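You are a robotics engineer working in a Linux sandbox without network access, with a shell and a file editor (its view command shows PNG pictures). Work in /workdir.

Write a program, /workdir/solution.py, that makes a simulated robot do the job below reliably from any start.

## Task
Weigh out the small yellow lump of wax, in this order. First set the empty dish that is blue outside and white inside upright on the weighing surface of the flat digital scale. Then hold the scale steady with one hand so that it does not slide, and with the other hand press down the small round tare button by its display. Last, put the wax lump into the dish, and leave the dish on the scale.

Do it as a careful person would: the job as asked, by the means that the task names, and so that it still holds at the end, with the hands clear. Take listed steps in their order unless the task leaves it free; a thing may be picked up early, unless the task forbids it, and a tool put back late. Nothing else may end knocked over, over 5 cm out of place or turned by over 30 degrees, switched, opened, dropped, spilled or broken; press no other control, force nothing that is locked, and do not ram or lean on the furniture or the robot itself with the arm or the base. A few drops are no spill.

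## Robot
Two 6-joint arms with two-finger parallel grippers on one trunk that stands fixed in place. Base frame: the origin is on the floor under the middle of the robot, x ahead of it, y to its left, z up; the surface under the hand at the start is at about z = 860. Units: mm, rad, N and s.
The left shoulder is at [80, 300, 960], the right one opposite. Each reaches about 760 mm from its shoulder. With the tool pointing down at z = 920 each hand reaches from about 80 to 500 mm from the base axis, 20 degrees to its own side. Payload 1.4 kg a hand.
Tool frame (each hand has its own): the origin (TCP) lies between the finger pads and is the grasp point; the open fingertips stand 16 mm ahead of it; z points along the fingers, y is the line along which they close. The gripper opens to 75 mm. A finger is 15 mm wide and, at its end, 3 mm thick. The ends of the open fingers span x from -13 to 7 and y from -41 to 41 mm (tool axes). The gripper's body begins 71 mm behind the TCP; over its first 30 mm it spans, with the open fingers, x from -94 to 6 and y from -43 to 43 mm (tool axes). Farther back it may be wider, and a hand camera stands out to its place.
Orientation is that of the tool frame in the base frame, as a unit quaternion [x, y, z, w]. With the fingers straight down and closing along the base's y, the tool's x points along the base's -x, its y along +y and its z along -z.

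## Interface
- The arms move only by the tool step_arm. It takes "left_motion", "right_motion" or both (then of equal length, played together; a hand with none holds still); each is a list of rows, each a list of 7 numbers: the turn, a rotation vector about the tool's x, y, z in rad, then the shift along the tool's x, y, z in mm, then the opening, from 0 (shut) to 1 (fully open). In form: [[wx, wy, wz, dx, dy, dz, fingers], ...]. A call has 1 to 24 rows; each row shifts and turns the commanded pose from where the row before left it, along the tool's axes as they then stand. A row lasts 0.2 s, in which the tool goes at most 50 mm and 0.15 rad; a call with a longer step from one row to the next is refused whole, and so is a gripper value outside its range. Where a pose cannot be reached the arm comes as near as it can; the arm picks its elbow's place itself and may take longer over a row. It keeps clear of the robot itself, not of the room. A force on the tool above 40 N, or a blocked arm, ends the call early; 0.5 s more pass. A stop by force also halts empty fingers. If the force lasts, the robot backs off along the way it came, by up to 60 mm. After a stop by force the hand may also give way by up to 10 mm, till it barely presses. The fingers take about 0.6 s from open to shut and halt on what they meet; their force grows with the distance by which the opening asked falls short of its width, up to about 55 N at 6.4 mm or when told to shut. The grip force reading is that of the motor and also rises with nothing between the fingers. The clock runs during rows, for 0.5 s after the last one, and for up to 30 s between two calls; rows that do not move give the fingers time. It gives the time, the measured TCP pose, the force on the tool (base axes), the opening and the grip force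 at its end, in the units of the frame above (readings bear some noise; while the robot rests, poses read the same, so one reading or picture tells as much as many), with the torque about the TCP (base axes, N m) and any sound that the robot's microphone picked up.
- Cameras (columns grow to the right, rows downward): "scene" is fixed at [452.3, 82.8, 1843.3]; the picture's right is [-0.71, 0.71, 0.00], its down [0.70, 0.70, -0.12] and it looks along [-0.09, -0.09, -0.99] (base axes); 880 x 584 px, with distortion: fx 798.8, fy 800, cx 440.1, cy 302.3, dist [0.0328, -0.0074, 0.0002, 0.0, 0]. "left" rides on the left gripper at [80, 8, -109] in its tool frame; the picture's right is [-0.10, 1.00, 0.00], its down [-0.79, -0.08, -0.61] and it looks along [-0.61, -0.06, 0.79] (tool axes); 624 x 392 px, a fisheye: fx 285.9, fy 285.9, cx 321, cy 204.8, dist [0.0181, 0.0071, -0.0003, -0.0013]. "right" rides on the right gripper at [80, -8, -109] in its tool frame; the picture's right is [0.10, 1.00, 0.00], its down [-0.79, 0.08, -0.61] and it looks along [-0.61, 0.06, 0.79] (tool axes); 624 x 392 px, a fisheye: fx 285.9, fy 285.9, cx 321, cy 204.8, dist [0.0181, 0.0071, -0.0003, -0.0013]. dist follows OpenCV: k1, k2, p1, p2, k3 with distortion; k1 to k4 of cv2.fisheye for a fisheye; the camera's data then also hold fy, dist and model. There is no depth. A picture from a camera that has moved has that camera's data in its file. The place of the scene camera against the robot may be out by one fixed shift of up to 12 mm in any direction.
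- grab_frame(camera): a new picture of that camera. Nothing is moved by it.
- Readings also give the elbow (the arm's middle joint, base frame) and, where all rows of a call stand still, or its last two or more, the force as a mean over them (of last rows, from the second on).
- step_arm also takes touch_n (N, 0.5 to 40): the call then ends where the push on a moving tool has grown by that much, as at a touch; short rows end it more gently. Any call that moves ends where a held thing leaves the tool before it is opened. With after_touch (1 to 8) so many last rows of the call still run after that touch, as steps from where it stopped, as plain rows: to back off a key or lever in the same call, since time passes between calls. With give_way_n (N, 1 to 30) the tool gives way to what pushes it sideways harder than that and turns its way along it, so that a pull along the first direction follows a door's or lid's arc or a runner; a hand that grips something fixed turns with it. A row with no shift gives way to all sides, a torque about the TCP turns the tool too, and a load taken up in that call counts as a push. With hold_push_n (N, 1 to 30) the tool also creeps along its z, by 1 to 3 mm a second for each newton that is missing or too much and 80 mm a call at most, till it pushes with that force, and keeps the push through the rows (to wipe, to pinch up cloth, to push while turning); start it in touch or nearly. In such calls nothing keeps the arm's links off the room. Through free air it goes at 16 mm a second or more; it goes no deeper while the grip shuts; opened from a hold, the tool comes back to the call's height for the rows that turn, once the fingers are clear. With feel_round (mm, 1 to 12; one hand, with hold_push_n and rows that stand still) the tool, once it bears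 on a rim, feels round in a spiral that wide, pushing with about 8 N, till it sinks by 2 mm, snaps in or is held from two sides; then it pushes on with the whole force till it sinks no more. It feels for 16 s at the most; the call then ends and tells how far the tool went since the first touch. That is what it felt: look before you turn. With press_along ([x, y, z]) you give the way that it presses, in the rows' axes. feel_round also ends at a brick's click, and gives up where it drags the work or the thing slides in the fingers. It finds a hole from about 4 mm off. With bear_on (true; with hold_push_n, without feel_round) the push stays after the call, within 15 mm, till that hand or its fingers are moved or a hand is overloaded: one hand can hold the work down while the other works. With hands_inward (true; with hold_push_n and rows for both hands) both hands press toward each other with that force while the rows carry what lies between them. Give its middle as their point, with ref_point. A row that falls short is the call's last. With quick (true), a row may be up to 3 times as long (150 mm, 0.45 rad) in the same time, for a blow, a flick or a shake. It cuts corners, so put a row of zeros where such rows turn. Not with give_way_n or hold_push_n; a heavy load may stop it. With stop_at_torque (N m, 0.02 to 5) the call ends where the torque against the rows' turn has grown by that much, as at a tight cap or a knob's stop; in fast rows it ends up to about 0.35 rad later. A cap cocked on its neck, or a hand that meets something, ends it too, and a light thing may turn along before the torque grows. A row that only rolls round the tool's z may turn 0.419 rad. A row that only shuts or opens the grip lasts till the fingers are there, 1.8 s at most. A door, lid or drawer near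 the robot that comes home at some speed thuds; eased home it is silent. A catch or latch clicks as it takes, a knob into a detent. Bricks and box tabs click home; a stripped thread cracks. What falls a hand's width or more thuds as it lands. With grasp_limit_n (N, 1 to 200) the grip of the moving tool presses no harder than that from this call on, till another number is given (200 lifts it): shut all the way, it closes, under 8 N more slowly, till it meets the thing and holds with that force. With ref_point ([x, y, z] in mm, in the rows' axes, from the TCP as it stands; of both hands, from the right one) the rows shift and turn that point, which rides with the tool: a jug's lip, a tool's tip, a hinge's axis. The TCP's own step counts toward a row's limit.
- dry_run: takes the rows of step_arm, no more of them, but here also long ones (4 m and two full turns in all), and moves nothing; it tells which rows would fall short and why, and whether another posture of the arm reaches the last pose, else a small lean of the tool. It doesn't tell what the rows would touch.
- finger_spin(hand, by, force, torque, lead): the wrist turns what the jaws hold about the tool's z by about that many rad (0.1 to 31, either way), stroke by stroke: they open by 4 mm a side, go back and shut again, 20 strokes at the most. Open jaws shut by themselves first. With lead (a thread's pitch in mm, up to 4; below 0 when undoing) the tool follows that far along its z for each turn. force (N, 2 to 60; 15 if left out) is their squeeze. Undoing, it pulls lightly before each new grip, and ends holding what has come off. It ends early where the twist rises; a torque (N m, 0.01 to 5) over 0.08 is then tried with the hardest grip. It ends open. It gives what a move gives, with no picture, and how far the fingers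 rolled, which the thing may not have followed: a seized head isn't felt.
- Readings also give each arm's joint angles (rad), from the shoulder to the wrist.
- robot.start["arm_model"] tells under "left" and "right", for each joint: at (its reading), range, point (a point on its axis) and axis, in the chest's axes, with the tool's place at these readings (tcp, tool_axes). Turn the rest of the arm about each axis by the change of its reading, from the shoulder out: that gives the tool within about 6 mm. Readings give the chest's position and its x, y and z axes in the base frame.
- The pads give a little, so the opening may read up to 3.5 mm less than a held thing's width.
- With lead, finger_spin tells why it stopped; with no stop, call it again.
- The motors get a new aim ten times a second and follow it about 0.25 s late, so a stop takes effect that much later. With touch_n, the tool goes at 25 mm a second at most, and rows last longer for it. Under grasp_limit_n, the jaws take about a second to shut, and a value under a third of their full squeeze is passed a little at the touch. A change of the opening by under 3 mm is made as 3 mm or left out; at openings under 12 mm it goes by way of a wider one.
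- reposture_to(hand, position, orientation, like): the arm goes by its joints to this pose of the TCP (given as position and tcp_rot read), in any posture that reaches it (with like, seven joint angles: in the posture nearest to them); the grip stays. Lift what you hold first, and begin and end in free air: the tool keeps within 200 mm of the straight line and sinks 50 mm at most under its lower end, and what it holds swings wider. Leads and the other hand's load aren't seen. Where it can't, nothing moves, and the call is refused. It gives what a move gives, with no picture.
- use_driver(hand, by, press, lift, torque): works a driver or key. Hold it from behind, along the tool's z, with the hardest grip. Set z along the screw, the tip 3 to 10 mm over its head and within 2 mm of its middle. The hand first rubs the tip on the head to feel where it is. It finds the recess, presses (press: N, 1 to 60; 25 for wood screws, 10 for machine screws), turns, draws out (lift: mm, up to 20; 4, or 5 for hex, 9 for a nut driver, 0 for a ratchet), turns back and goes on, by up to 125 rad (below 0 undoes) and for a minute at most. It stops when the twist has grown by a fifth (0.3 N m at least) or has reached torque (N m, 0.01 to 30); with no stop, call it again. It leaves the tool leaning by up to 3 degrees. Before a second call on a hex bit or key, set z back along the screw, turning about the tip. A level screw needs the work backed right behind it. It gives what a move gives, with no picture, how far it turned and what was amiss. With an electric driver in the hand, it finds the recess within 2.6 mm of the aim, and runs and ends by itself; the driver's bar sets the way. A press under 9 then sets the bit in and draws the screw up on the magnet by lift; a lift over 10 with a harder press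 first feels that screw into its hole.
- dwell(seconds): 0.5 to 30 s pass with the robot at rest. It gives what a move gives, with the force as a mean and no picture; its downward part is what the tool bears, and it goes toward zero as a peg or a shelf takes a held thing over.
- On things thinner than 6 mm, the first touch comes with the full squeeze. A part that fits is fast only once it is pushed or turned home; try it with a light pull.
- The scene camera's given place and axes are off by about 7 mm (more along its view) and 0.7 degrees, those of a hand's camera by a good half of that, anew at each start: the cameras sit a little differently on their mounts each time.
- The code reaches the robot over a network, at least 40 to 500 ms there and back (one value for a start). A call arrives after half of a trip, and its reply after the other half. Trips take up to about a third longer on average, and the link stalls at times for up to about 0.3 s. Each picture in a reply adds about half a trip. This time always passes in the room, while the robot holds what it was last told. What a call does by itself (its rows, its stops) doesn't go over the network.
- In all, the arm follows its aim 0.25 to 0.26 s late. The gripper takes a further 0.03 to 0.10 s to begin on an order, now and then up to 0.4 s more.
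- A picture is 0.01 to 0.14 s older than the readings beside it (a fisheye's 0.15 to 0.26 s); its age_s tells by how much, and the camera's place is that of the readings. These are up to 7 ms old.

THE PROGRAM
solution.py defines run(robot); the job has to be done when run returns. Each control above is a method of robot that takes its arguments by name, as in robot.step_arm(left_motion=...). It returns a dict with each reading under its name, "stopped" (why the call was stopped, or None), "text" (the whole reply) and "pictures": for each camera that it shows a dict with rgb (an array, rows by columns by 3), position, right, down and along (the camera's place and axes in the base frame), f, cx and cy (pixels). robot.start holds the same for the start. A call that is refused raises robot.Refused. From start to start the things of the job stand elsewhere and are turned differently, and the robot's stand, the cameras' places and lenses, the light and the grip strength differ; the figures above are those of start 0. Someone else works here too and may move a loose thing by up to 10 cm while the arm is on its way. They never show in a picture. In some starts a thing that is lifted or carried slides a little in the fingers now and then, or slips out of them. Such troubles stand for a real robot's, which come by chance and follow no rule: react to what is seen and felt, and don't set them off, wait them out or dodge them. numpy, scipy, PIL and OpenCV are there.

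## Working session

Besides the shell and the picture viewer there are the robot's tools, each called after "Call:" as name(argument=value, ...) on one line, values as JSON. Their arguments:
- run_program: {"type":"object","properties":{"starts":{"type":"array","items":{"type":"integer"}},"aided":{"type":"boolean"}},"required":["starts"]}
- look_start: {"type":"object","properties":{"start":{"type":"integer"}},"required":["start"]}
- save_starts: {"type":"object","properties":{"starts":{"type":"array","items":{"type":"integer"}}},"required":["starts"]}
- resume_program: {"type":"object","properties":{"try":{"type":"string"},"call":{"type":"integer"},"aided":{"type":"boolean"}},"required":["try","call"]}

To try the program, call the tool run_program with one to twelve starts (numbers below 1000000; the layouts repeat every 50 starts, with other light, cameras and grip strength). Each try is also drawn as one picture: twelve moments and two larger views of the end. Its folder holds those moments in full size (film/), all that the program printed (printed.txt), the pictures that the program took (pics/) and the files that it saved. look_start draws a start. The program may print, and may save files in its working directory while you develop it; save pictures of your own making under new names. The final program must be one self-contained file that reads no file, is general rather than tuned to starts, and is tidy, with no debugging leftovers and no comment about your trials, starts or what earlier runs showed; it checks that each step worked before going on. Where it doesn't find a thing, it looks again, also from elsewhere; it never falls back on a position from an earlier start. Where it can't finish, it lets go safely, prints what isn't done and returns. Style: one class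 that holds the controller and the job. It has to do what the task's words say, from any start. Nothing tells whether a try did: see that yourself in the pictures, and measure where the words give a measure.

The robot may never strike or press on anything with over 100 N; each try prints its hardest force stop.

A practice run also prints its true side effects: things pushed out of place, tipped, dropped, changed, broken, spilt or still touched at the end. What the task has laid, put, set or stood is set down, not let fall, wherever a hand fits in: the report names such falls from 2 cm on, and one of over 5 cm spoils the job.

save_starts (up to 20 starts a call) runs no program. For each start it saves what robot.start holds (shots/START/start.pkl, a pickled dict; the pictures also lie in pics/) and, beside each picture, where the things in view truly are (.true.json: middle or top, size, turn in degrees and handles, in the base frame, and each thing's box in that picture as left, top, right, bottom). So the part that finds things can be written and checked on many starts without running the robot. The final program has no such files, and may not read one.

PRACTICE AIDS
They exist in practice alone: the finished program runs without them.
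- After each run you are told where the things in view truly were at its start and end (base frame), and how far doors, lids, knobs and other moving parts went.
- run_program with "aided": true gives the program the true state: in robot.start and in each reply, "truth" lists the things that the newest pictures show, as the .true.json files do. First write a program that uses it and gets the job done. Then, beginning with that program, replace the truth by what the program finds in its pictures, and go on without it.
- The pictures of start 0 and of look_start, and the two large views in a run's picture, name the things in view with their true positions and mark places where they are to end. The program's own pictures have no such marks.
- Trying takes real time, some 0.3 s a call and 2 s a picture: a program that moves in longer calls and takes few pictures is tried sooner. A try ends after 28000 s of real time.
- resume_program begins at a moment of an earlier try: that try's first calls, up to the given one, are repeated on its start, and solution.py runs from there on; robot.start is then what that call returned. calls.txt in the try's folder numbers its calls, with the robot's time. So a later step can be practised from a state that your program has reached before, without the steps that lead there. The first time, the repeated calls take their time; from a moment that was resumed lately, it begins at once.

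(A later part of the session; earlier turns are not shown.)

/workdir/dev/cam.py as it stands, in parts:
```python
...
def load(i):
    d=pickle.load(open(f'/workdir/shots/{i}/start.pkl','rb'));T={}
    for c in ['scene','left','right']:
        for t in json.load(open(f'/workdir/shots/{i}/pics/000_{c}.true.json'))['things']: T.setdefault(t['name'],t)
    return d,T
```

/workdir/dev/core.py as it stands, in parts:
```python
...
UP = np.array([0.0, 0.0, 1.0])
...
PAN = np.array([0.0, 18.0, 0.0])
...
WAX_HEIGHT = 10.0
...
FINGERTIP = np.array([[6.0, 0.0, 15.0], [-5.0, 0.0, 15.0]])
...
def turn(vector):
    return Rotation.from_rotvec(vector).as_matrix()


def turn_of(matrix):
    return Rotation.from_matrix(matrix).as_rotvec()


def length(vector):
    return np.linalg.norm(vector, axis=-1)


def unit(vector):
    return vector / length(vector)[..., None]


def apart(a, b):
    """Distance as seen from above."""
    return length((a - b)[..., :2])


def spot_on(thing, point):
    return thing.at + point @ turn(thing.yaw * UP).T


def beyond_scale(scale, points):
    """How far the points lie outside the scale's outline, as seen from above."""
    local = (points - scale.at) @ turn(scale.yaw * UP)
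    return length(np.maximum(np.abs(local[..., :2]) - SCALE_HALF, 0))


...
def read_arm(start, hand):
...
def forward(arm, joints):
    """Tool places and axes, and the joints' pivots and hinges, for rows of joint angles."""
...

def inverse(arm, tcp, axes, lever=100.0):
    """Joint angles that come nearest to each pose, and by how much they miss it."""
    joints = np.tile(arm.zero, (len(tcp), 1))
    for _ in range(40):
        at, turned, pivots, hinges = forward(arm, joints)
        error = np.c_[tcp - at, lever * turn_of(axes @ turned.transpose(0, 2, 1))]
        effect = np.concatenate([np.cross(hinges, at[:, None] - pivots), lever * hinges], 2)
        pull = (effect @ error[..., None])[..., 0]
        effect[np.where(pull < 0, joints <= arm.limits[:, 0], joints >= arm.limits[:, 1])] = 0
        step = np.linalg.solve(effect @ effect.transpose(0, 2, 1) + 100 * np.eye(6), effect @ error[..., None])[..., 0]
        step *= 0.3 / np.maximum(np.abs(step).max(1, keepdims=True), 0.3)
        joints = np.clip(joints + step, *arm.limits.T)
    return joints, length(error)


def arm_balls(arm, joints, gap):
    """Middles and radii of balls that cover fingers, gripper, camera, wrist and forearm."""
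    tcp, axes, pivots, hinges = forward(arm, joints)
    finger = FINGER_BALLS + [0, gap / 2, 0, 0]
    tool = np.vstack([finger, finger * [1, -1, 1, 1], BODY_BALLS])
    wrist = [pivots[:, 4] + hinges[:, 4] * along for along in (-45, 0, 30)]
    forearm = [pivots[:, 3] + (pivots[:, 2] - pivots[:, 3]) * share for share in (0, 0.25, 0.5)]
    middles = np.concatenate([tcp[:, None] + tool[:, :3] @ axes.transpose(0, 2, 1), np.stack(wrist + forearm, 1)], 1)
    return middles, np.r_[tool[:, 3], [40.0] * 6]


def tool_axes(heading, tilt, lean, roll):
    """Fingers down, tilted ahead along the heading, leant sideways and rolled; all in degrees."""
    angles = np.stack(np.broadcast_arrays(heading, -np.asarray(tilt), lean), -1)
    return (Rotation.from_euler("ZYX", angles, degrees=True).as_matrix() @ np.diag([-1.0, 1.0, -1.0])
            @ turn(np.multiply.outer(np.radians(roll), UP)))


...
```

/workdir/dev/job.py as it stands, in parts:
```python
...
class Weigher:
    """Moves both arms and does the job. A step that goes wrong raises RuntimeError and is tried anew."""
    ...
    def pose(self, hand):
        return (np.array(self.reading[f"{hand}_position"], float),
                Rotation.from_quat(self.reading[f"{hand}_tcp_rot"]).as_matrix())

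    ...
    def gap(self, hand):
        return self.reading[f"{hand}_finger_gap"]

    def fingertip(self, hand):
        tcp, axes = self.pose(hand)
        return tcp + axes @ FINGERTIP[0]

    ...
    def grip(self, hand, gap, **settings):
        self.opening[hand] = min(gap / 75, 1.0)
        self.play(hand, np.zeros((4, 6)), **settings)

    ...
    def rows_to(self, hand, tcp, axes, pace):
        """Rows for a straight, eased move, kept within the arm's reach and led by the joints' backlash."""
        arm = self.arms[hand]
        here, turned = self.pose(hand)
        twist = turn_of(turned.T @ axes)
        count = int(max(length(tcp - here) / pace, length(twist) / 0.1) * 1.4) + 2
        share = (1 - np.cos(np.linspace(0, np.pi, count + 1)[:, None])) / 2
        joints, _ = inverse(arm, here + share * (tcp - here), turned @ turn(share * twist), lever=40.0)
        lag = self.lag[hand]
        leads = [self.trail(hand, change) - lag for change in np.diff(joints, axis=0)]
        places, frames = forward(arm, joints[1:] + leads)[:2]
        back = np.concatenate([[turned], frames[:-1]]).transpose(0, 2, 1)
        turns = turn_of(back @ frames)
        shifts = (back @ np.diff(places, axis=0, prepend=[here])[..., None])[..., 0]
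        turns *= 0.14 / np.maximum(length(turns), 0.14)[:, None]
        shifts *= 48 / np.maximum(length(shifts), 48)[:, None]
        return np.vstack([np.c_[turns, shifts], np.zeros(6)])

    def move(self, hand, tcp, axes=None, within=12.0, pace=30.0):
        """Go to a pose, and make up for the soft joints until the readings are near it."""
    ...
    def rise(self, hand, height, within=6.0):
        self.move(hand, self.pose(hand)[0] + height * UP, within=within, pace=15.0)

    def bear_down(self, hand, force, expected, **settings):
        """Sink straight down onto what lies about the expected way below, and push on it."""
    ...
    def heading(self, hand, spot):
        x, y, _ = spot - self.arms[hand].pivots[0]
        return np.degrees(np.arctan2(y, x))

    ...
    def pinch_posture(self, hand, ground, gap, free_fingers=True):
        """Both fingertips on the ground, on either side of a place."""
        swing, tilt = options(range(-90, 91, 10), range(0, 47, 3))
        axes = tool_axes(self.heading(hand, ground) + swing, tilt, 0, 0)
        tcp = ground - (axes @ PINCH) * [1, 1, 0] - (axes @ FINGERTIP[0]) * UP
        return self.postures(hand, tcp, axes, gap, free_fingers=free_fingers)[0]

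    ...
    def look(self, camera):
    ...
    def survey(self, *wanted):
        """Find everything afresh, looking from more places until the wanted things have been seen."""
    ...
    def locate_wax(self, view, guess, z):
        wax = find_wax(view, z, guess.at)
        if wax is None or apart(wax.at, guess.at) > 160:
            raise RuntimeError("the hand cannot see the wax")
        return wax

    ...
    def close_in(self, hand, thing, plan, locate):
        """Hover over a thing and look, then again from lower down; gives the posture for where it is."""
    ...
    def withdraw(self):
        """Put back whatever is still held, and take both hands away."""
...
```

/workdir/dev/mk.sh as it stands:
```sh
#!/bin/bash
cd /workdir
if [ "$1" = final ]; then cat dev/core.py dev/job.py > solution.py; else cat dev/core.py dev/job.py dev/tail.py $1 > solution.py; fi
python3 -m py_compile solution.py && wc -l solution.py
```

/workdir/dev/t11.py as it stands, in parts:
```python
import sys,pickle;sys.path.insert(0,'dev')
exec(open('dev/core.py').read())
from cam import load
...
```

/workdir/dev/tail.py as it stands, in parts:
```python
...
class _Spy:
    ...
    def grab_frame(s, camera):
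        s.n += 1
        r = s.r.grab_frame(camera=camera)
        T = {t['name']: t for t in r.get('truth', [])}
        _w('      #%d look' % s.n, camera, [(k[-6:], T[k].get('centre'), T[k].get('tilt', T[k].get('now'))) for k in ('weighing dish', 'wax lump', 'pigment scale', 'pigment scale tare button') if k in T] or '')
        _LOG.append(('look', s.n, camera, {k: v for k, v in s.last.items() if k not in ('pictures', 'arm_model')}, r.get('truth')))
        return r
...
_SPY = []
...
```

View /workdir/viz/b.png

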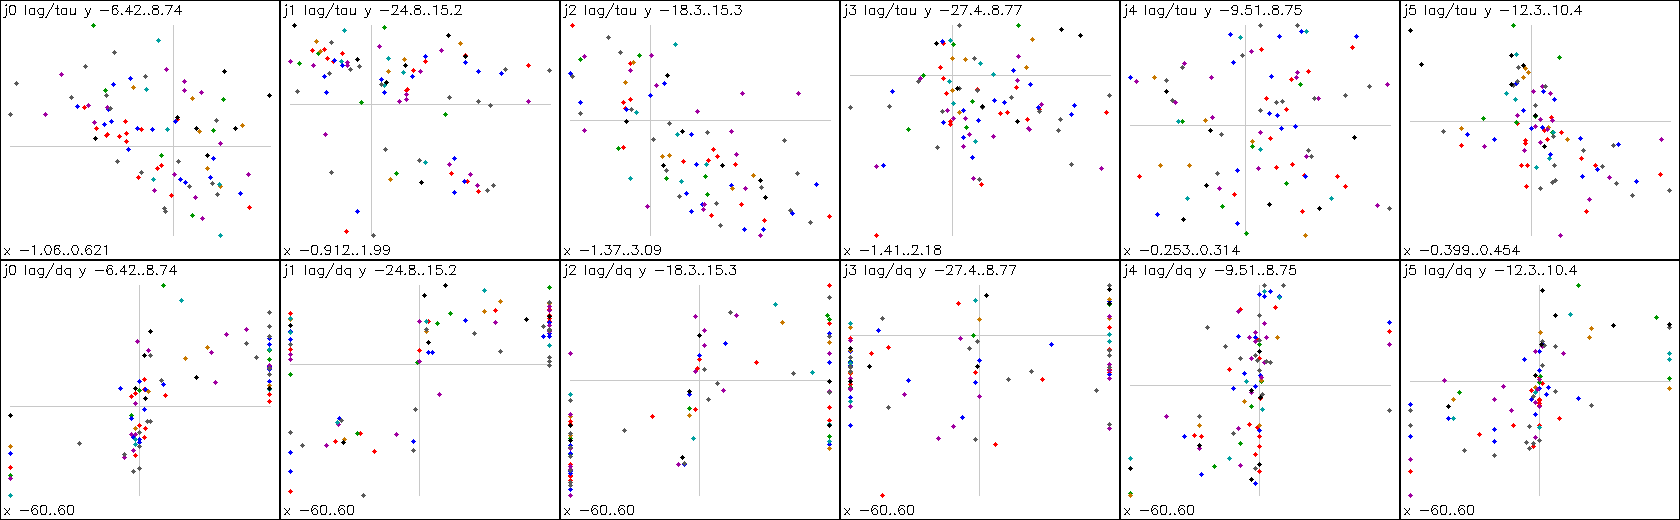

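```bash
cd /workdir; python3 - <<'E'
s=open('dev/core.py').read()
a=s.index("        pull = (effect @ error"); b=s.index("        step *= 0.3 /")
s=s[:a]+'''        for _ in range(2):
            square = effect @ effect.transpose(0, 2, 1) + 100 * np.eye(6)
            step = np.linalg.solve(square, effect @ error[..., None])[..., 0]
            effect[np.where(step < 0, joints <= arm.limits[:, 0], joints >= arm.limits[:, 1])] = 0
'''+s[b:]
open('dev/core.py','w').write(s)
E
cat > dev/t15.py <<'E'
import sys,pickle;sys.path.insert(0,'dev')
from core import *
from cam import load
np.set_printoptions(precision=2,suppress=True,linewidth=200)
d,T=load(19);arm=read_arm(d,'right')
rng=np.random.default_rng(0);n=3000
p=np.c_[rng.uniform(350,700,n),rng.uniform(-450,100,n),rng.uniform(880,980,n)]
hd=np.degrees(np.arctan2(p[:,1]+300,p[:,0]-80))
R=tool_axes(hd+rng.uniform(-30,30,n),rng.uniform(0,45,n),0*hd,rng.uniform(-90,90,n))
for lever in (100,40,25):
    j,m=inverse(arm,p,R,lever);at,ax,_,_=forward(arm,j);e=length(at-p);a=np.degrees(length(turn_of(ax@R.transpose(0,2,1))))
    print(lever,[(lo,int(((a>=lo)&(a<hi)).sum()),e[(a>=lo)&(a<hi)].max(initial=0).round(1)) for lo,hi in ((0,.2),(.2,3),(3,10),(10,20),(20,40),(40,180))])
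E
python3 dev/t15.py; python3 - <<'E'
import json,glob
for i in (0,1,2,3,8):
    T=json.load(open(glob.glob(f'/workdir/shots/{i}/**/*scene.true.json',recursive=True)[0]))
    T=T if isinstance(T,list) else T.get('things',T)
    print([t for t in T if 'wax' in t['name']])
E
```

```text
100 [(0, 1802, np.float64(0.1)), (0.2, 168, np.float64(137.2)), (3, 369, np.float64(178.7)), (10, 361, np.float64(183.3)), (20, 258, np.float64(203.9)), (40, 42, np.float64(235.6))]
40 [(0, 1801, np.float64(0.0)), (0.2, 131, np.float64(18.5)), (3, 292, np.float64(24.0)), (10, 334, np.float64(33.3)), (20, 365, np.float64(77.2)), (40, 77, np.float64(38.7))]
25 [(0, 1801, np.float64(0.0)), (0.2, 127, np.float64(0.1)), (3, 292, np.float64(2.5)), (10, 348, np.float64(5.1)), (20, 353, np.float64(7.7)), (40, 79, np.float64(4.7))]
[{'name': 'wax lump', 'centre': [504.0, -311.0, 865.0], 'size': [18.0, 16.0, 10.0], 'yaw': -34.0, 'tilt': 0, 'foot_top_z': [860.0, 870.0], 'box': [167, 205, 182, 218]}]
[{'name': 'wax lump', 'centre': [539.0, -276.0, 865.0], 'size': [18.0, 16.0, 10.0], 'yaw': 64.0, 'tilt': 0, 'foot_top_z': [860.0, 870.0], 'box': [383, 503, 398, 518]}]
[{'name': 'wax lump', 'centre': [510.0, -244.0, 865.0], 'size': [18.0, 16.0, 10.0], 'yaw': 166.0, 'tilt': 0, 'foot_top_z': [860.0, 870.0], 'box': [610, 236, 622, 250]}]
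[{'name': 'wax lump', 'centre': [479.0, -275.0, 865.0], 'size': [18.0, 16.0, 10.0], 'yaw': 179.0, 'tilt': 0, 'foot_top_z': [860.0, 870.0], 'box': [438, 168, 451, 180]}]
[{'name': 'wax lump', 'centre': [671.0, -196.0, 865.0], 'size': [18.0, 16.0, 10.0], 'yaw': 53.0, 'tilt': 0, 'foot_top_z': [860.0, 870.0], 'box': [284, 123, 297, 135]}]
```

```bash
cd /workdir; python3 - <<'E'
s=open('dev/core.py').read()
a=s.index("def inverse("); b=s.index("def arm_balls")
s=s[:a]+'''def inverse(arm, tcp, axes, lever=100.0):
    """Joint angles that come nearest to each pose, and by how much they miss it (a radian counts as lever mm)."""
    joints = np.tile(arm.zero, (len(tcp), 1))
    for _ in range(40):
        at, turned, pivots, hinges = forward(arm, joints)
        error = np.c_[tcp - at, lever * turn_of(axes @ turned.transpose(0, 2, 1))]
        effect = np.concatenate([np.cross(hinges, at[:, None] - pivots), lever * hinges], 2)
        square, pull = effect @ effect.transpose(0, 2, 1) + 400 * np.eye(6), (effect @ error[..., None])[..., 0]
        low, high = np.maximum(arm.limits[:, 0] - joints, -0.4), np.minimum(arm.limits[:, 1] - joints, 0.4)
        step, stiff = np.zeros_like(joints), np.zeros_like(joints)
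        for _ in range(3):  # A joint that would pass its bound is held there, and the others make up for it.
            step = np.linalg.solve(square + stiff[..., None] * np.eye(6), (pull + stiff * step)[..., None])[..., 0]
            stiff[(step < low) | (step > high)] = 1e9
            step = np.clip(step, low, high)
        joints += step
    return joints, length(error)


'''+s[b:]
open('dev/core.py','w').write(s)
E
time python3 dev/t15.py
```

```text
100 [(0, 1802, np.float64(0.1)), (0.2, 169, np.float64(73.3)), (3, 385, np.float64(194.7)), (10, 346, np.float64(194.0)), (20, 139, np.float64(296.1)), (40, 159, np.float64(373.5))]
40 [(0, 1801, np.float64(0.0)), (0.2, 130, np.float64(0.4)), (3, 297, np.float64(7.1)), (10, 352, np.float64(7.6)), (20, 351, np.float64(7.6)), (40, 69, np.float64(88.5))]
25 [(0, 1688, np.float64(0.0)), (0.2, 241, np.float64(0.1)), (3, 292, np.float64(4.5)), (10, 349, np.float64(1.2)), (20, 351, np.float64(2.4)), (40, 79, np.float64(4.7))]
real	0m1.590s
user	0m1.736s
sys	0m0.060s
```

```bash
cd /workdir; cp dev/core.py /tmp/core0.py; cat >> dev/t15.py <<'E'
from scipy.optimize import least_squares
for lever in (100,30):
    j,m=inverse(arm,p[:150],R[:150],lever);ex=[]
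    for i in range(150):
        def f(q):
            at,ax,_,_=forward(arm,q[None]);return np.r_[p[i]-at[0],lever*turn_of(R[i]@ax[0].T)]
        s=least_squares(f,np.clip(j[i],arm.limits[:,0]+1e-6,arm.limits[:,1]-1e-6),bounds=arm.limits.T);ex.append(m[i]-length(s.fun))
    print('excess',lever,np.sort(ex)[-4:])
E
for k in 100 300; do sed "s/square, pull = effect @ effect.transpose(0, 2, 1) + 400 \* np.eye(6)/square, pull = effect @ effect.transpose(0, 2, 1) + (100 + $k * length(error))[:, None, None] * np.eye(6)/" /tmp/core0.py > dev/core.py; echo $k; python3 dev/t15.py | sed 's/np.float64//g'; done
```

```text
100
100 [(0, 1802, (0.1)), (0.2, 156, (15.9)), (3, 334, (22.5)), (10, 371, (16.2)), (20, 311, (35.1)), (40, 26, (46.2))]
40 [(0, 1801, (0.0)), (0.2, 129, (1.5)), (3, 298, (4.6)), (10, 352, (3.0)), (20, 351, (7.6)), (40, 69, (10.9))]
25 [(0, 1800, (0.0)), (0.2, 128, (0.1)), (3, 293, (1.7)), (10, 349, (1.2)), (20, 351, (2.4)), (40, 79, (4.7))]
excess 100 [0. 0. 0. 0.]
excess 30 [0. 0. 0. 0.]
300
100 [(0, 1802, (0.1)), (0.2, 155, (5.6)), (3, 334, (9.7)), (10, 372, (16.2)), (20, 311, (35.1)), (40, 26, (46.2))]
40 [(0, 1789, (0.0)), (0.2, 141, (0.4)), (3, 298, (1.8)), (10, 352, (3.0)), (20, 351, (7.6)), (40, 69, (10.9))]
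25 [(0, 1440, (0.0)), (0.2, 333, (0.1)), (3, 384, (0.5)), (10, 389, (1.2)), (20, 374, (2.4)), (40, 80, (4.7))]
excess 100 [0. 0. 0. 0.]
excess 30 [1.07 1.22 1.27 1.76]
```

```bash
cd /workdir; python3 - <<'E'
s=open('/tmp/core0.py').read()
s=s.replace("""        square, pull = effect @ effect.transpose(0, 2, 1) + 400 * np.eye(6), (effect @ error[..., None])[..., 0]
""","""        square = effect @ effect.transpose(0, 2, 1) + np.multiply.outer(100 + 200 * length(error), np.eye(6))
        pull = (effect @ error[..., None])[..., 0]
""")
open('dev/core.py','w').write(s)
s=open('dev/job.py').read()
s=s.replace("""        joints, _ = inverse(arm, here + share * (tcp - here), turned @ turn(share * twist), lever=40.0)
        lag = self.lag[hand]
""","""        line = here + share * (tcp - here)
        joints, _ = inverse(arm, line, turned @ turn(share * twist), lever=40.0)
        if length(forward(arm, joints)[0] - line).max() > 12:
            raise RuntimeError(f"the way leads out of the {hand} arm's reach")
        lag = self.lag[hand]
""")
open('dev/job.py','w').write(s)
E
python3 dev/t15.py | sed 's/np.float64//g'
cat > dev/exp6.py <<'E'

def run(robot):
    _SPY.append(_Spy(robot)); W=Weigher(_SPY[0]); W.withdraw(); W.survey("scale","dish","wax")
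    hand='right'; ground=W.wax.ground
    def truth():
        r=robot.grab_frame(camera=hand); return [t['centre']+[t['yaw']] for t in r['truth'] if 'wax' in t['name']]
    W.grip(hand,40)
    wax, posture = W.close_in(hand, W.wax, lambda wax: W.pinch_posture(hand, np.r_[wax.at[:2], ground], 50), lambda view, wax: W.locate_wax(view, wax, ground + WAX_HEIGHT / 2))
    W.move(hand, posture.tcp + 18 * UP, posture.axes, within=4.0); W.bear_down(hand, 2, 18)
    for k in range(6):
        v=W.look(hand); tip=W.fingertip(hand); tcp,axes=W.pose(hand); ahead=unit(axes[:,2]*[1,1,0])
        w=[W.locate_wax(v,wax,tip[2]+h) for h in (5,2)]
        print('tip',tip,'slant %.0f'%np.degrees(np.arccos(-axes[2,2])),'u5 %.1f u2 %.1f'%tuple((x.at-tip)@ahead for x in w),end=' ')
        W.grip(hand,0,grasp_limit_n=8); g=W.gap(hand); print('gap',g,'tip',W.fingertip(hand),truth(),end=' ')
        if g>5:
            try: W.rise(hand,12)
            except RuntimeError: print('lost',end=' ')
            print('lifted',W.gap(hand),truth(),end=' '); W.bear_down(hand,1,12)
        print()
        W.grip(hand,40); W.rise(hand,12); W.move(hand,tcp+10*UP+ahead*4,axes,within=3.,pace=10.); W.bear_down(hand,2,10)
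    _pickle.dump(_LOG, open('log.pkl', 'wb'))
E
dev/mk.sh dev/exp6.py
```

```text
100 [(0, 1802, (0.1)), (0.2, 155, (5.6)), (3, 334, (12.5)), (10, 372, (16.2)), (20, 311, (35.1)), (40, 26, (46.2))]
40 [(0, 1801, (0.0)), (0.2, 130, (1.5)), (3, 297, (2.1)), (10, 352, (3.0)), (20, 351, (7.6)), (40, 69, (10.9))]
25 [(0, 1713, (0.0)), (0.2, 208, (0.1)), (3, 301, (1.2)), (10, 348, (1.2)), (20, 351, (2.4)), (40, 79, (4.7))]
excess 100 [0. 0. 0. 0.]
excess 30 [0.02 0.03 0.05 0.17]
1019 solution.py
```

Call:
run_program(starts=[8,2], aided=true)

```text
start 8: the program ran to its end; ended at 114 s after 69 calls; force stops 0; side effects: none; picture: runs/010_start8/film.png
truly, at the start (base frame, mm): weighing dish middle [510.0, 272.0, 875.0], turned -105.0 degrees; pigment scale pan top [617.0, 9.0, 878.0], turned -95.0 degrees; pigment scale middle [599.0, 10.0, 869.0], turned -95.0 degrees; pigment scale tare button middle [509.0, -38.0, 879.0], slid to -0.0 (shut 0.0, open 2.0); wax lump middle [671.0, -196.0, 865.0], turned 53.0 degrees; pestle middle [557.0, 829.0, 954.0], turned -34.0 degrees; mortar middle [586.0, 810.0, 905.0], turned -60.0 degrees; recipe card middle [530.0, -680.0, 860.0], its own corners [[488.0, -619.0, 860.0], [497.0, -746.0, 860.0], [572.0, -741.0, 860.0], [563.0, -614.0, 860.0]], 100% lying open; white tissue middle [797.0, -174.0, 861.0], its own corners [[768.0, -100.0, 861.0], [727.0, -212.0, 860.0], [825.0, -248.0, 860.0], [866.0, -136.0, 862.0]], 100% lying open; batch stamp middle [680.0, -620.0, 899.0], turned -90.0 degrees; lilac tissue middle [799.0, -153.0, 860.0], its own corners [[777.0, -76.0, 860.0], [726.0, -184.0, 860.0], [821.0, -229.0, 860.0], [872.0, -121.0, 860.0]], 100% lying open; porcelain muller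 middle [735.0, 660.0, 911.0], turned -90.0 degrees
truly, at the end (base frame, mm): weighing dish middle [510.0, 272.0, 875.0], turned -105.0 degrees; pigment scale pan top [617.0, 9.0, 878.0], turned -95.0 degrees; pigment scale middle [599.0, 10.0, 869.0], turned -95.0 degrees; pigment scale tare button middle [509.0, -38.0, 879.0], slid to -0.0 (shut 0.0, open 2.0); wax lump middle [694.0, -188.0, 865.0], turned 12.0 degrees; white tissue middle [797.0, -174.0, 861.0], its own corners [[768.0, -100.0, 861.0], [727.0, -212.0, 860.0], [825.0, -248.0, 860.0], [866.0, -136.0, 862.0]], 100% lying open; lilac tissue middle [799.0, -153.0, 860.0], its own corners [[777.0, -76.0, 860.0], [726.0, -184.0, 860.0], [821.0, -229.0, 860.0], [872.0, -121.0, 860.0]], 100% lying open; pencil middle [821.0, -92.0, 863.0], turned 157.0 degrees; red pigment jar middle [832.0, -33.0, 917.0], turned -90.0 degrees; ochre pigment jar middle [894.0, -78.0, 918.0], turned -90.0 degrees; dried dye root middle [906.0, -83.0, 951.0], turned -115.0 degrees; dried dye root middle [912.0, -88.0, 952.0], turned -119.0 degrees; birch painting panel middle [830.0, -420.0, 869.0], turned -94.0 degrees; red-stained jar lid middle [797.0, 63.0, 865.0], turned 90.0 degrees; violet pigment jar middle [870.0, 42.0, 917.0], turned -90.0 degrees; magenta pigment jar middle [935.0, -16.0, 917.0], turned -90.0 degrees
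truly, parts that move: pigment scale tare button slides from 0 (shut) to 2 (open) mm: -0 at the start, -0 to -0 on the way, -0 at the end
tip [ 653.8 -198.   856.6] slant 37 u5 8.2 u2 17.0 gap 0.0 tip [ 655.5 -194.1  856.4] [[671.0, -196.0, 865.0, 53.0]] 
tip [ 657.8 -196.8  857. ] slant 37 u5 3.3 u2 12.1 gap 0.0 tip [ 659.4 -195.   856.6] [[673.0, -195.0, 865.0, 50.0]] 
tip [ 664.3 -196.3  856.6] slant 38 u5 -0.8 u2 8.0 gap 0.0 tip [ 666.5 -192.7  856.4] [[683.0, -187.0, 865.0, 41.0]] 
tip [ 668.6 -196.4  856.4] slant 39 u5 6.0 u2 15.8 gap 0.0 tip [ 669.6 -191.5  856.2] [[683.0, -187.0, 865.0, 41.0]] 
tip [ 674.2 -195.1  856.9] slant 39 u5 0.0 u2 9.8 gap 0.0 tip [ 677.1 -192.6  856.5] [[693.0, -187.0, 865.0, 8.0]] 
tip [ 680.3 -195.9  856.8] slant 40 u5 3.4 u2 14.1 gap 0.0 tip [ 681.9 -195.   856.5] [[694.0, -188.0, 865.0, 12.0]]

start 2: the program ran to its end; ended at 142 s after 75 calls; force stops 0; side effects: none; picture: runs/010_start2/film.png
truly, at the start (base frame, mm): weighing dish middle [685.0, 192.0, 875.0], turned 83.0 degrees; pigment scale pan top [612.0, -34.0, 878.0], turned -55.0 degrees; pigment scale middle [597.0, -44.0, 869.0], turned -55.0 degrees; pigment scale tare button middle [559.0, -139.0, 879.0], slid to -0.0 (shut 0.0, open 2.0); wax lump middle [510.0, -244.0, 865.0], turned 166.0 degrees
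truly, at the end (base frame, mm): weighing dish middle [685.0, 192.0, 875.0], turned 83.0 degrees; pigment scale pan top [612.0, -34.0, 878.0], turned -55.0 degrees; pigment scale middle [597.0, -44.0, 869.0], turned -55.0 degrees; pigment scale tare button middle [559.0, -139.0, 879.0], slid to -0.0 (shut 0.0, open 2.0); wax lump middle [503.0, -244.0, 865.0], turned -142.0 degrees; white tissue middle [847.0, -224.0, 861.0], its own corners [[818.0, -150.0, 861.0], [777.0, -262.0, 860.0], [875.0, -298.0, 860.0], [916.0, -186.0, 862.0]], 100% lying open; lilac tissue middle [849.0, -203.0, 860.0], its own corners [[827.0, -126.0, 860.0], [776.0, -234.0, 860.0], [871.0, -279.0, 860.0], [922.0, -171.0, 860.0]], 100% lying open; pencil middle [871.0, -142.0, 863.0], turned 157.0 degrees; red pigment jar middle [882.0, -83.0, 917.0], turned -90.0 degrees; red-stained jar lid middle [847.0, 13.0, 865.0], turned 90.0 degrees; birch painting panel middle [880.0, -470.0, 869.0], turned -94.0 degrees; mortar middle [636.0, 760.0, 905.0], turned -60.0 degrees; ochre pigment jar middle [944.0, -128.0, 918.0], turned -90.0 degrees; dried dye root middle [956.0, -133.0, 951.0], turned -115.0 degrees; dried dye root middle [962.0, -138.0, 952.0], turned -119.0 degrees; violet pigment jar middle [920.0, -8.0, 917.0], turned -90.0 degrees
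truly, parts that move: pigment scale tare button slides from 0 (shut) to 2 (open) mm: -0 at the start, -0 to -0 on the way, -0 at the end
tip [ 502.1 -244.1  860.9] slant 3 u5 4.8 u2 7.0 gap 15.0 tip [ 502.5 -244.6  860.8] [[511.0, -245.0, 865.0, 167.0]] lifted 15.0 [[511.0, -244.0, 873.0, 167.0]] 
tip [ 506.3 -243.2  860.7] slant 3 u5 2.4 u2 4.6 gap 15.2 tip [ 506.8 -243.3  860.7] [[512.0, -243.0, 865.0, 166.0]] lifted 15.2 [[512.0, -243.0, 871.0, 166.0]] 
tip [ 511.1 -243.5  860.7] slant 3 u5 -1.9 u2 0.1 gap 15.0 tip [ 511.3 -243.4  860.7] [[512.0, -243.0, 865.0, 166.0]] lifted 15.0 [[512.0, -243.0, 873.0, 166.0]] 
tip [ 516.  -242.9  861. ] slant 4 u5 -6.2 u2 -4.2 gap 0.0 tip [ 516.6 -243.6  860.7] [[503.0, -244.0, 865.0, -142.0]] 
tip [ 523.3 -242.6  861. ] slant 4 u5 -22.7 u2 -21.0 gap 0.0 tip [ 524.  -245.1  860.7] [[503.0, -244.0, 865.0, -142.0]] 
tip [ 529.3 -241.1  860.9] slant 7 u5 -28.7 u2 -27.0 gap 0.0 tip [ 531.4 -243.8  860.5] [[503.0, -244.0, 865.0, -142.0]]
```

```bash
cd /workdir; cat dev/t10.py; cat dev/cam.py | head -20
```

```text
import sys,time;sys.path.insert(0,'dev')
exec(open('dev/core.py').read()+open('dev/job.py').read())
from cam import load
np.set_printoptions(precision=0,suppress=True,linewidth=200)
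def desc(w,h,p):
    a=p.axes;q,m=inverse(w.arms[h],p.tcp[None],a[None])
    sight=np.degrees(np.arccos(a[2]@unit(BODY_BALLS[-1,:3]-FINGERTIP[0])))
    return 'c%3.0f s%2.0f v%2.0f q5%4.0f q6%4.0f'%(p.cost,np.degrees(np.arccos(-a[2,2])),sight,*np.degrees(q[0]-w.arms[h].zero)[4:])
for i in range(0,30,1):
    d,T=load(i);w=Weigher(SimpleNamespace(start=d));s=T['pigment scale']
    w.scale=SimpleNamespace(at=np.array(s['centre'])+9*UP,yaw=np.radians(s['yaw']));w.dish=SimpleNamespace(at=np.array(T['weighing dish']['centre'])+15*UP)
    t0=time.time();a=w.rim_posture('left',w.dish.at);rim=spot_on(w.scale,PAN)+30*UP;b=w.rim_posture('left',rim,(0,10,20));w.dish.at=rim;t1=time.time()
    h,p=w.two_hand_postures('left','right');t2=time.time()
    cl=(length(h.balls[:,None]-p.balls)-h.radii-h.radii[:,None]).min()
    g=np.array(T['wax lump']['centre'])-5*UP
    e=w.pinch_posture('right',g,50);f=w.pinch_posture('right',rim-24*UP,20)
    print(i,desc(w,'left',a)[:9],'|',desc(w,'left',b)[:9],'%2.0f'%(apart(b.tcp,rim)-40),'| H',desc(w,'left',h),'P',desc(w,'right',p),'cl %.0f'%cl,'| W',desc(w,'right',e),'|',desc(w,'right',f),'%.1f %.1f'%(t1-t0,t2-t1) if i==0 else '')
import numpy as np, cv2, pickle, json
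class Cam:
    def __init__(s,p):
        s.rgb=np.asarray(p['rgb']); s.pos=np.array(p['position'],float)
        u,_,vt=np.linalg.svd(np.array([p['right'],p['down'],p['along']],float).T); s.R=u@vt
        s.K=np.array([[p['f'],0,p['cx']],[0,p.get('fy',p['f']),p['cy']],[0,0,1.]]); s.d=np.array(p['dist'],float); s.fish=p['model']=='fisheye'
    def pix(s,C):
        x,y,z=C[...,0],C[...,1],C[...,2];d=s.d
        if s.fish:
            r=np.hypot(x,y)+1e-9;t=np.arctan2(r,z);t2=t*t
            k=t*(1+t2*(d[0]+t2*(d[1]+t2*(d[2]+t2*d[3]))))/r;a,b=x*k,y*k
        else:
            z=np.maximum(z,1);x=x/z;y=y/z;r2=np.minimum(x*x+y*y,2);k=1+r2*(d[0]+r2*(d[1]+r2*d[4]))
            a=x*k+2*d[2]*x*y+d[3]*(r2+2*x*x);b=y*k+d[2]*(r2+2*y*y)+2*d[3]*x*y
        return np.stack([a*s.K[0,0]+s.K[0,2],b*s.K[1,1]+s.K[1,2]],-1)
    def proj(s,P): return s.pix((np.asarray(P,float)-s.pos)@s.R)
    def ray(s,uv):
        uv=np.asarray(uv,float).reshape(-1,1,2)
        n=(cv2.fisheye.undistortPoints(uv,s.K,s.d) if s.fish else cv2.undistortPoints(uv,s.K,s.d)).reshape(-1,2)
        v=np.c_[n,np.ones(len(n))];return v/np.linalg.norm(v,axis=1)[:,None]
```

```bash
cd /workdir; cat > dev/t16.py <<'E'
import sys,time;sys.path.insert(0,'dev')
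exec(open('dev/core.py').read()+open('dev/job.py').read())
from cam import load
np.set_printoptions(precision=0,suppress=True,linewidth=200)
for i in range(0,30,1):
    d,T=load(i);w=Weigher(SimpleNamespace(start=d));s=T['pigment scale']
    w.scale=SimpleNamespace(at=np.array(s['centre'])+9*UP,yaw=np.radians(s['yaw']));rim=spot_on(w.scale,PAN)+30*UP;w.dish=SimpleNamespace(at=rim)
    g=np.array(T['wax lump']['centre'])-5*UP
    e=w.pinch_posture('right',g,30);a=e.axes;q,m=inverse(w.arms['right'],e.tcp[None],a[None])
    tilts=np.arange(0,50,1.);ax=tool_axes(w.heading('right',g),tilts,0,0);_,m=inverse(w.arms['right'],g-ax@FINGERTIP[0],ax)
    print(i,g[:2],'r%.0f'%apart(g,w.arms['right'].pivots[0]),'beyond %.0f'%beyond_scale(w.scale,g),'c%3.0f s%2.0f'%(e.cost,np.degrees(np.arccos(-a[2,2]))),'least',tilts[np.argmax(m<.3)],np.degrees(q[0]-w.arms['right'].zero)[4:])
E
python3 dev/t16.py
```

```text
0 [ 504. -311.] r444 beyond 204 c  2 s 0 least 0.0 [ -0. -18.]
1 [ 539. -276.] r479 beyond 78 c  6 s 9 least 7.0 [-0.  0.]
2 [ 510. -244.] r453 beyond 81 c  3 s 3 least 1.0 [-0.  0.]
3 [ 479. -275.] r420 beyond 123 c  1 s 0 least 0.0 [0. 0.]
4 [ 450. -206.] r401 beyond 111 c  1 s 0 least 0.0 [0. 0.]
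5 [ 436. -369.] r382 beyond 138 c  1 s 0 least 0.0 [-0.  0.]
6 [ 599. -236.] r543 beyond 118 c 24 s24 least 21.0 [-0.  0.]
7 [ 481. -244.] r425 beyond 123 c  1 snan least 0.0 [0. 0.]
8 [ 671. -196.] r620 beyond 114 c 48 s39 least 37.0 [-0.  0.]
9 [ 458. -293.] r398 beyond 148 c  1 s 0 least 0.0 [-0.  0.]
10 [ 534. -157.] r495 beyond 34 c 21 s18 least 10.0 [-17. -70.]
11 [ 545. -278.] r486 beyond 106 c  7 s 0 least 8.0 [-0. 85.]
12 [ 612. -271.] r553 beyond 64 c 25 s24 least 23.0 [-0.  0.]
13 [ 584. -190.] r536 beyond 78 c 19 s21 least 19.0 [-0.  0.]
14 [ 413. -210.] r364 beyond 64 c  1 s 0 least 0.0 [0. 0.]
15 [ 640. -247.] r582 beyond 86 c 36 s30 least 29.0 [0. 0.]
16 [ 562. -219.] r509 beyond 144 c 10 s15 least 13.0 [-0.  0.]
17 [ 524. -306.] r464 beyond 176 c  4 s 6 least 3.0 [0. 0.]
18 [ 599. -404.] r549 beyond 143 c 24 s24 least 22.0 [0. 0.]
19 [ 583. -185.] r536 beyond 31 c 43 s21 least 19.0 [ 4. 10.]
20 [ 505. -377.] r452 beyond 186 c  3 s 3 least 0.0 [-0.  0.]
21 [ 597. -214.] r544 beyond 87 c 24 s24 least 21.0 [-0.  0.]
22 [ 500. -407.] r453 beyond 164 c  3 s 3 least 1.0 [0. 0.]
23 [ 435. -208.] r386 beyond 94 c  1 s 0 least 0.0 [-0.  0.]
24 [ 587. -214.] r534 beyond 29 c 61 s33 least 19.0 [-30. -62.]
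25 [ 462. -249.] r405 beyond 66 c  1 s 0 least 0.0 [0. 0.]
26 [ 490. -175.] r448 beyond 57 c  3 s 3 least 0.0 [-0.  0.]
27 [ 571. -383.] r518 beyond 198 c 15 s18 least 15.0 [-0.  0.]
28 [ 509. -243.] r452 beyond 126 c  3 s 3 least 1.0 [-0.  0.]
29 [ 613. -264.] r554 beyond 96 c 27 s24 least 23.0 [-0.  0.]/workdir/dev/t16.py:11: RuntimeWarning: invalid value encountered in arccos
  print(i,g[:2],'r%.0f'%apart(g,w.arms['right'].pivots[0]),'beyond %.0f'%beyond_scale(w.scale,g),'c%3.0f s%2.0f'%(e.cost,np.degrees(np.arccos(-a[2,2]))),'least',tilts[np.argmax(m<.3)],np.degrees(q[0]-w.arms['right'].zero)[4:])
```

```bash
cd /workdir; cat > dev/t17.py <<'E'
import sys,time;sys.path.insert(0,'dev')
exec(open('dev/core.py').read()+open('dev/job.py').read())
from cam import load
d,T=load(8);w=Weigher(SimpleNamespace(start=d));arm=w.arms['right']
print(np.round((arm.pivots-arm.tcp)@arm.axes))
sw=np.arange(0,181,15);print('    ',sw)
for tilt in range(-30,46,5):
    row=[]
    for s in sw:
        r=np.arange(380,700,4.);g=np.c_[arm.pivots[0][0]+r,arm.pivots[0][1]+0*r,860+0*r];ax=tool_axes(s+0*r,tilt,0,0)
        _,m=inverse(arm,g-ax@FINGERTIP[0],ax);row.append(int(r[m<.3].max(initial=0)))
    print('%3d'%tilt,np.array(row))
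E
python3 dev/t17.py
```

```text
[[ 337.    3.  -34.]
 [ 317.    3.  -75.]
 [ 198.    0. -311.]
 [ -44.   -1. -240.]
 [ -84.   -0. -166.]
 [ -44.   -0. -131.]]
     [  0  15  30  45  60  75  90 105 120 135 150 165 180]
-30 [  0   0   0   0   0 416 480 532 580   0   0   0   0]
-25 [  0   0   0   0 380 432 488 528 572   0   0   0   0]
-20 [  0   0   0   0 404 444 492 528 564   0   0   0   0]
-15 [  0   0   0 396 424 456 492 524 556   0   0   0   0]
-10 [392 396 404 420 444 468 496 520 544   0   0   0   0]
 -5 [424 424 432 444 460 476 496 516 532   0   0   0   0]
  0 [452 452 456 464 472 484 496 512 408   0   0   0   0]
  5 [472 472 476 480 484 492 500 504   0   0   0   0   0]
 10 [492 496 496 496 496 496 500 496   0   0   0   0   0]
 15 [516 516 516 512 508 504 500 484   0   0   0   0   0]
 20 [540 540 536 528 520 508 496 472   0   0   0   0   0]
 25 [564 560 556 544 528 512 492 460   0   0   0   0   0]
 30 [588 584 576 560 540 516 488   0   0   0   0   0   0]
 35 [612 608 596 576 552 520 484   0   0   0   0   0   0]
 40 [636 628 616 592 564 524 476   0   0   0   0   0   0]
 45 [656 652 636 608 572 528 464   0   0   0   0   0   0]
```

```bash
cd /workdir; cat > dev/exp6.py <<'E'

def run(robot):
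    _SPY.append(_Spy(robot)); W=Weigher(_SPY[0]); W.withdraw(); W.survey("scale","dish","wax")
    hand='right'; ground=W.wax.ground
    def truth():
        r=robot.grab_frame(camera=hand); return np.array([t['centre'] for t in r['truth'] if 'wax' in t['name']][0])
    W.grip(hand,30)
    wax, posture = W.close_in(hand, W.wax, lambda wax: W.pinch_posture(hand, np.r_[wax.at[:2], ground], 30), lambda view, wax: W.locate_wax(view, wax, ground + WAX_HEIGHT / 2))
    hover=wax.at.copy()
    W.move(hand, posture.tcp + 18 * UP, posture.axes, within=4.0); W.bear_down(hand, 1, 18); t0=truth()
    for k,aim in enumerate([2,-1,-4,-7,4,7,10,0]):
        tip=W.fingertip(hand); tcp,axes=W.pose(hand); ahead=unit(axes[:,2]*[1,1,0])
        wax=W.locate_wax(W.look(hand),wax,tip[2]+2.5)
        if k==0: print('slant %.0f'%np.degrees(np.arccos(-axes[2,2])),'tipz %.1f'%tip[2],'touch-hover',wax.at-hover)
        off=(wax.at-tip)*[1,1,0]-aim*ahead
        W.rise(hand,12); W.move(hand,tcp+12*UP+off,posture.axes,within=4.,pace=10.); W.bear_down(hand,1,12)
        tip=W.fingertip(hand);wax=W.locate_wax(W.look(hand),wax,tip[2]+2.5)
        print('aim',aim,'u %.1f v %.1f'%((wax.at-tip)@ahead,(wax.at-tip)@axes[:,1]),end=' ')
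        W.grip(hand,0,grasp_limit_n=8); g=W.gap(hand); t1=truth(); print('gap',g,'hand %.0f'%((W.fingertip(hand)-tip)@ahead),'wax %.0f'%((t1-t0)@ahead),end=' ')
        if g>5:
            try: W.rise(hand,12)
            except RuntimeError: print('lost',end=' ')
            print('lifted',W.gap(hand),end=' '); W.bear_down(hand,1,12)
        print()
        W.grip(hand,30); t0=truth()
    _pickle.dump(_LOG, open('log.pkl', 'wb'))
E
dev/mk.sh dev/exp6.py
```

```text
1024 solution.py
```

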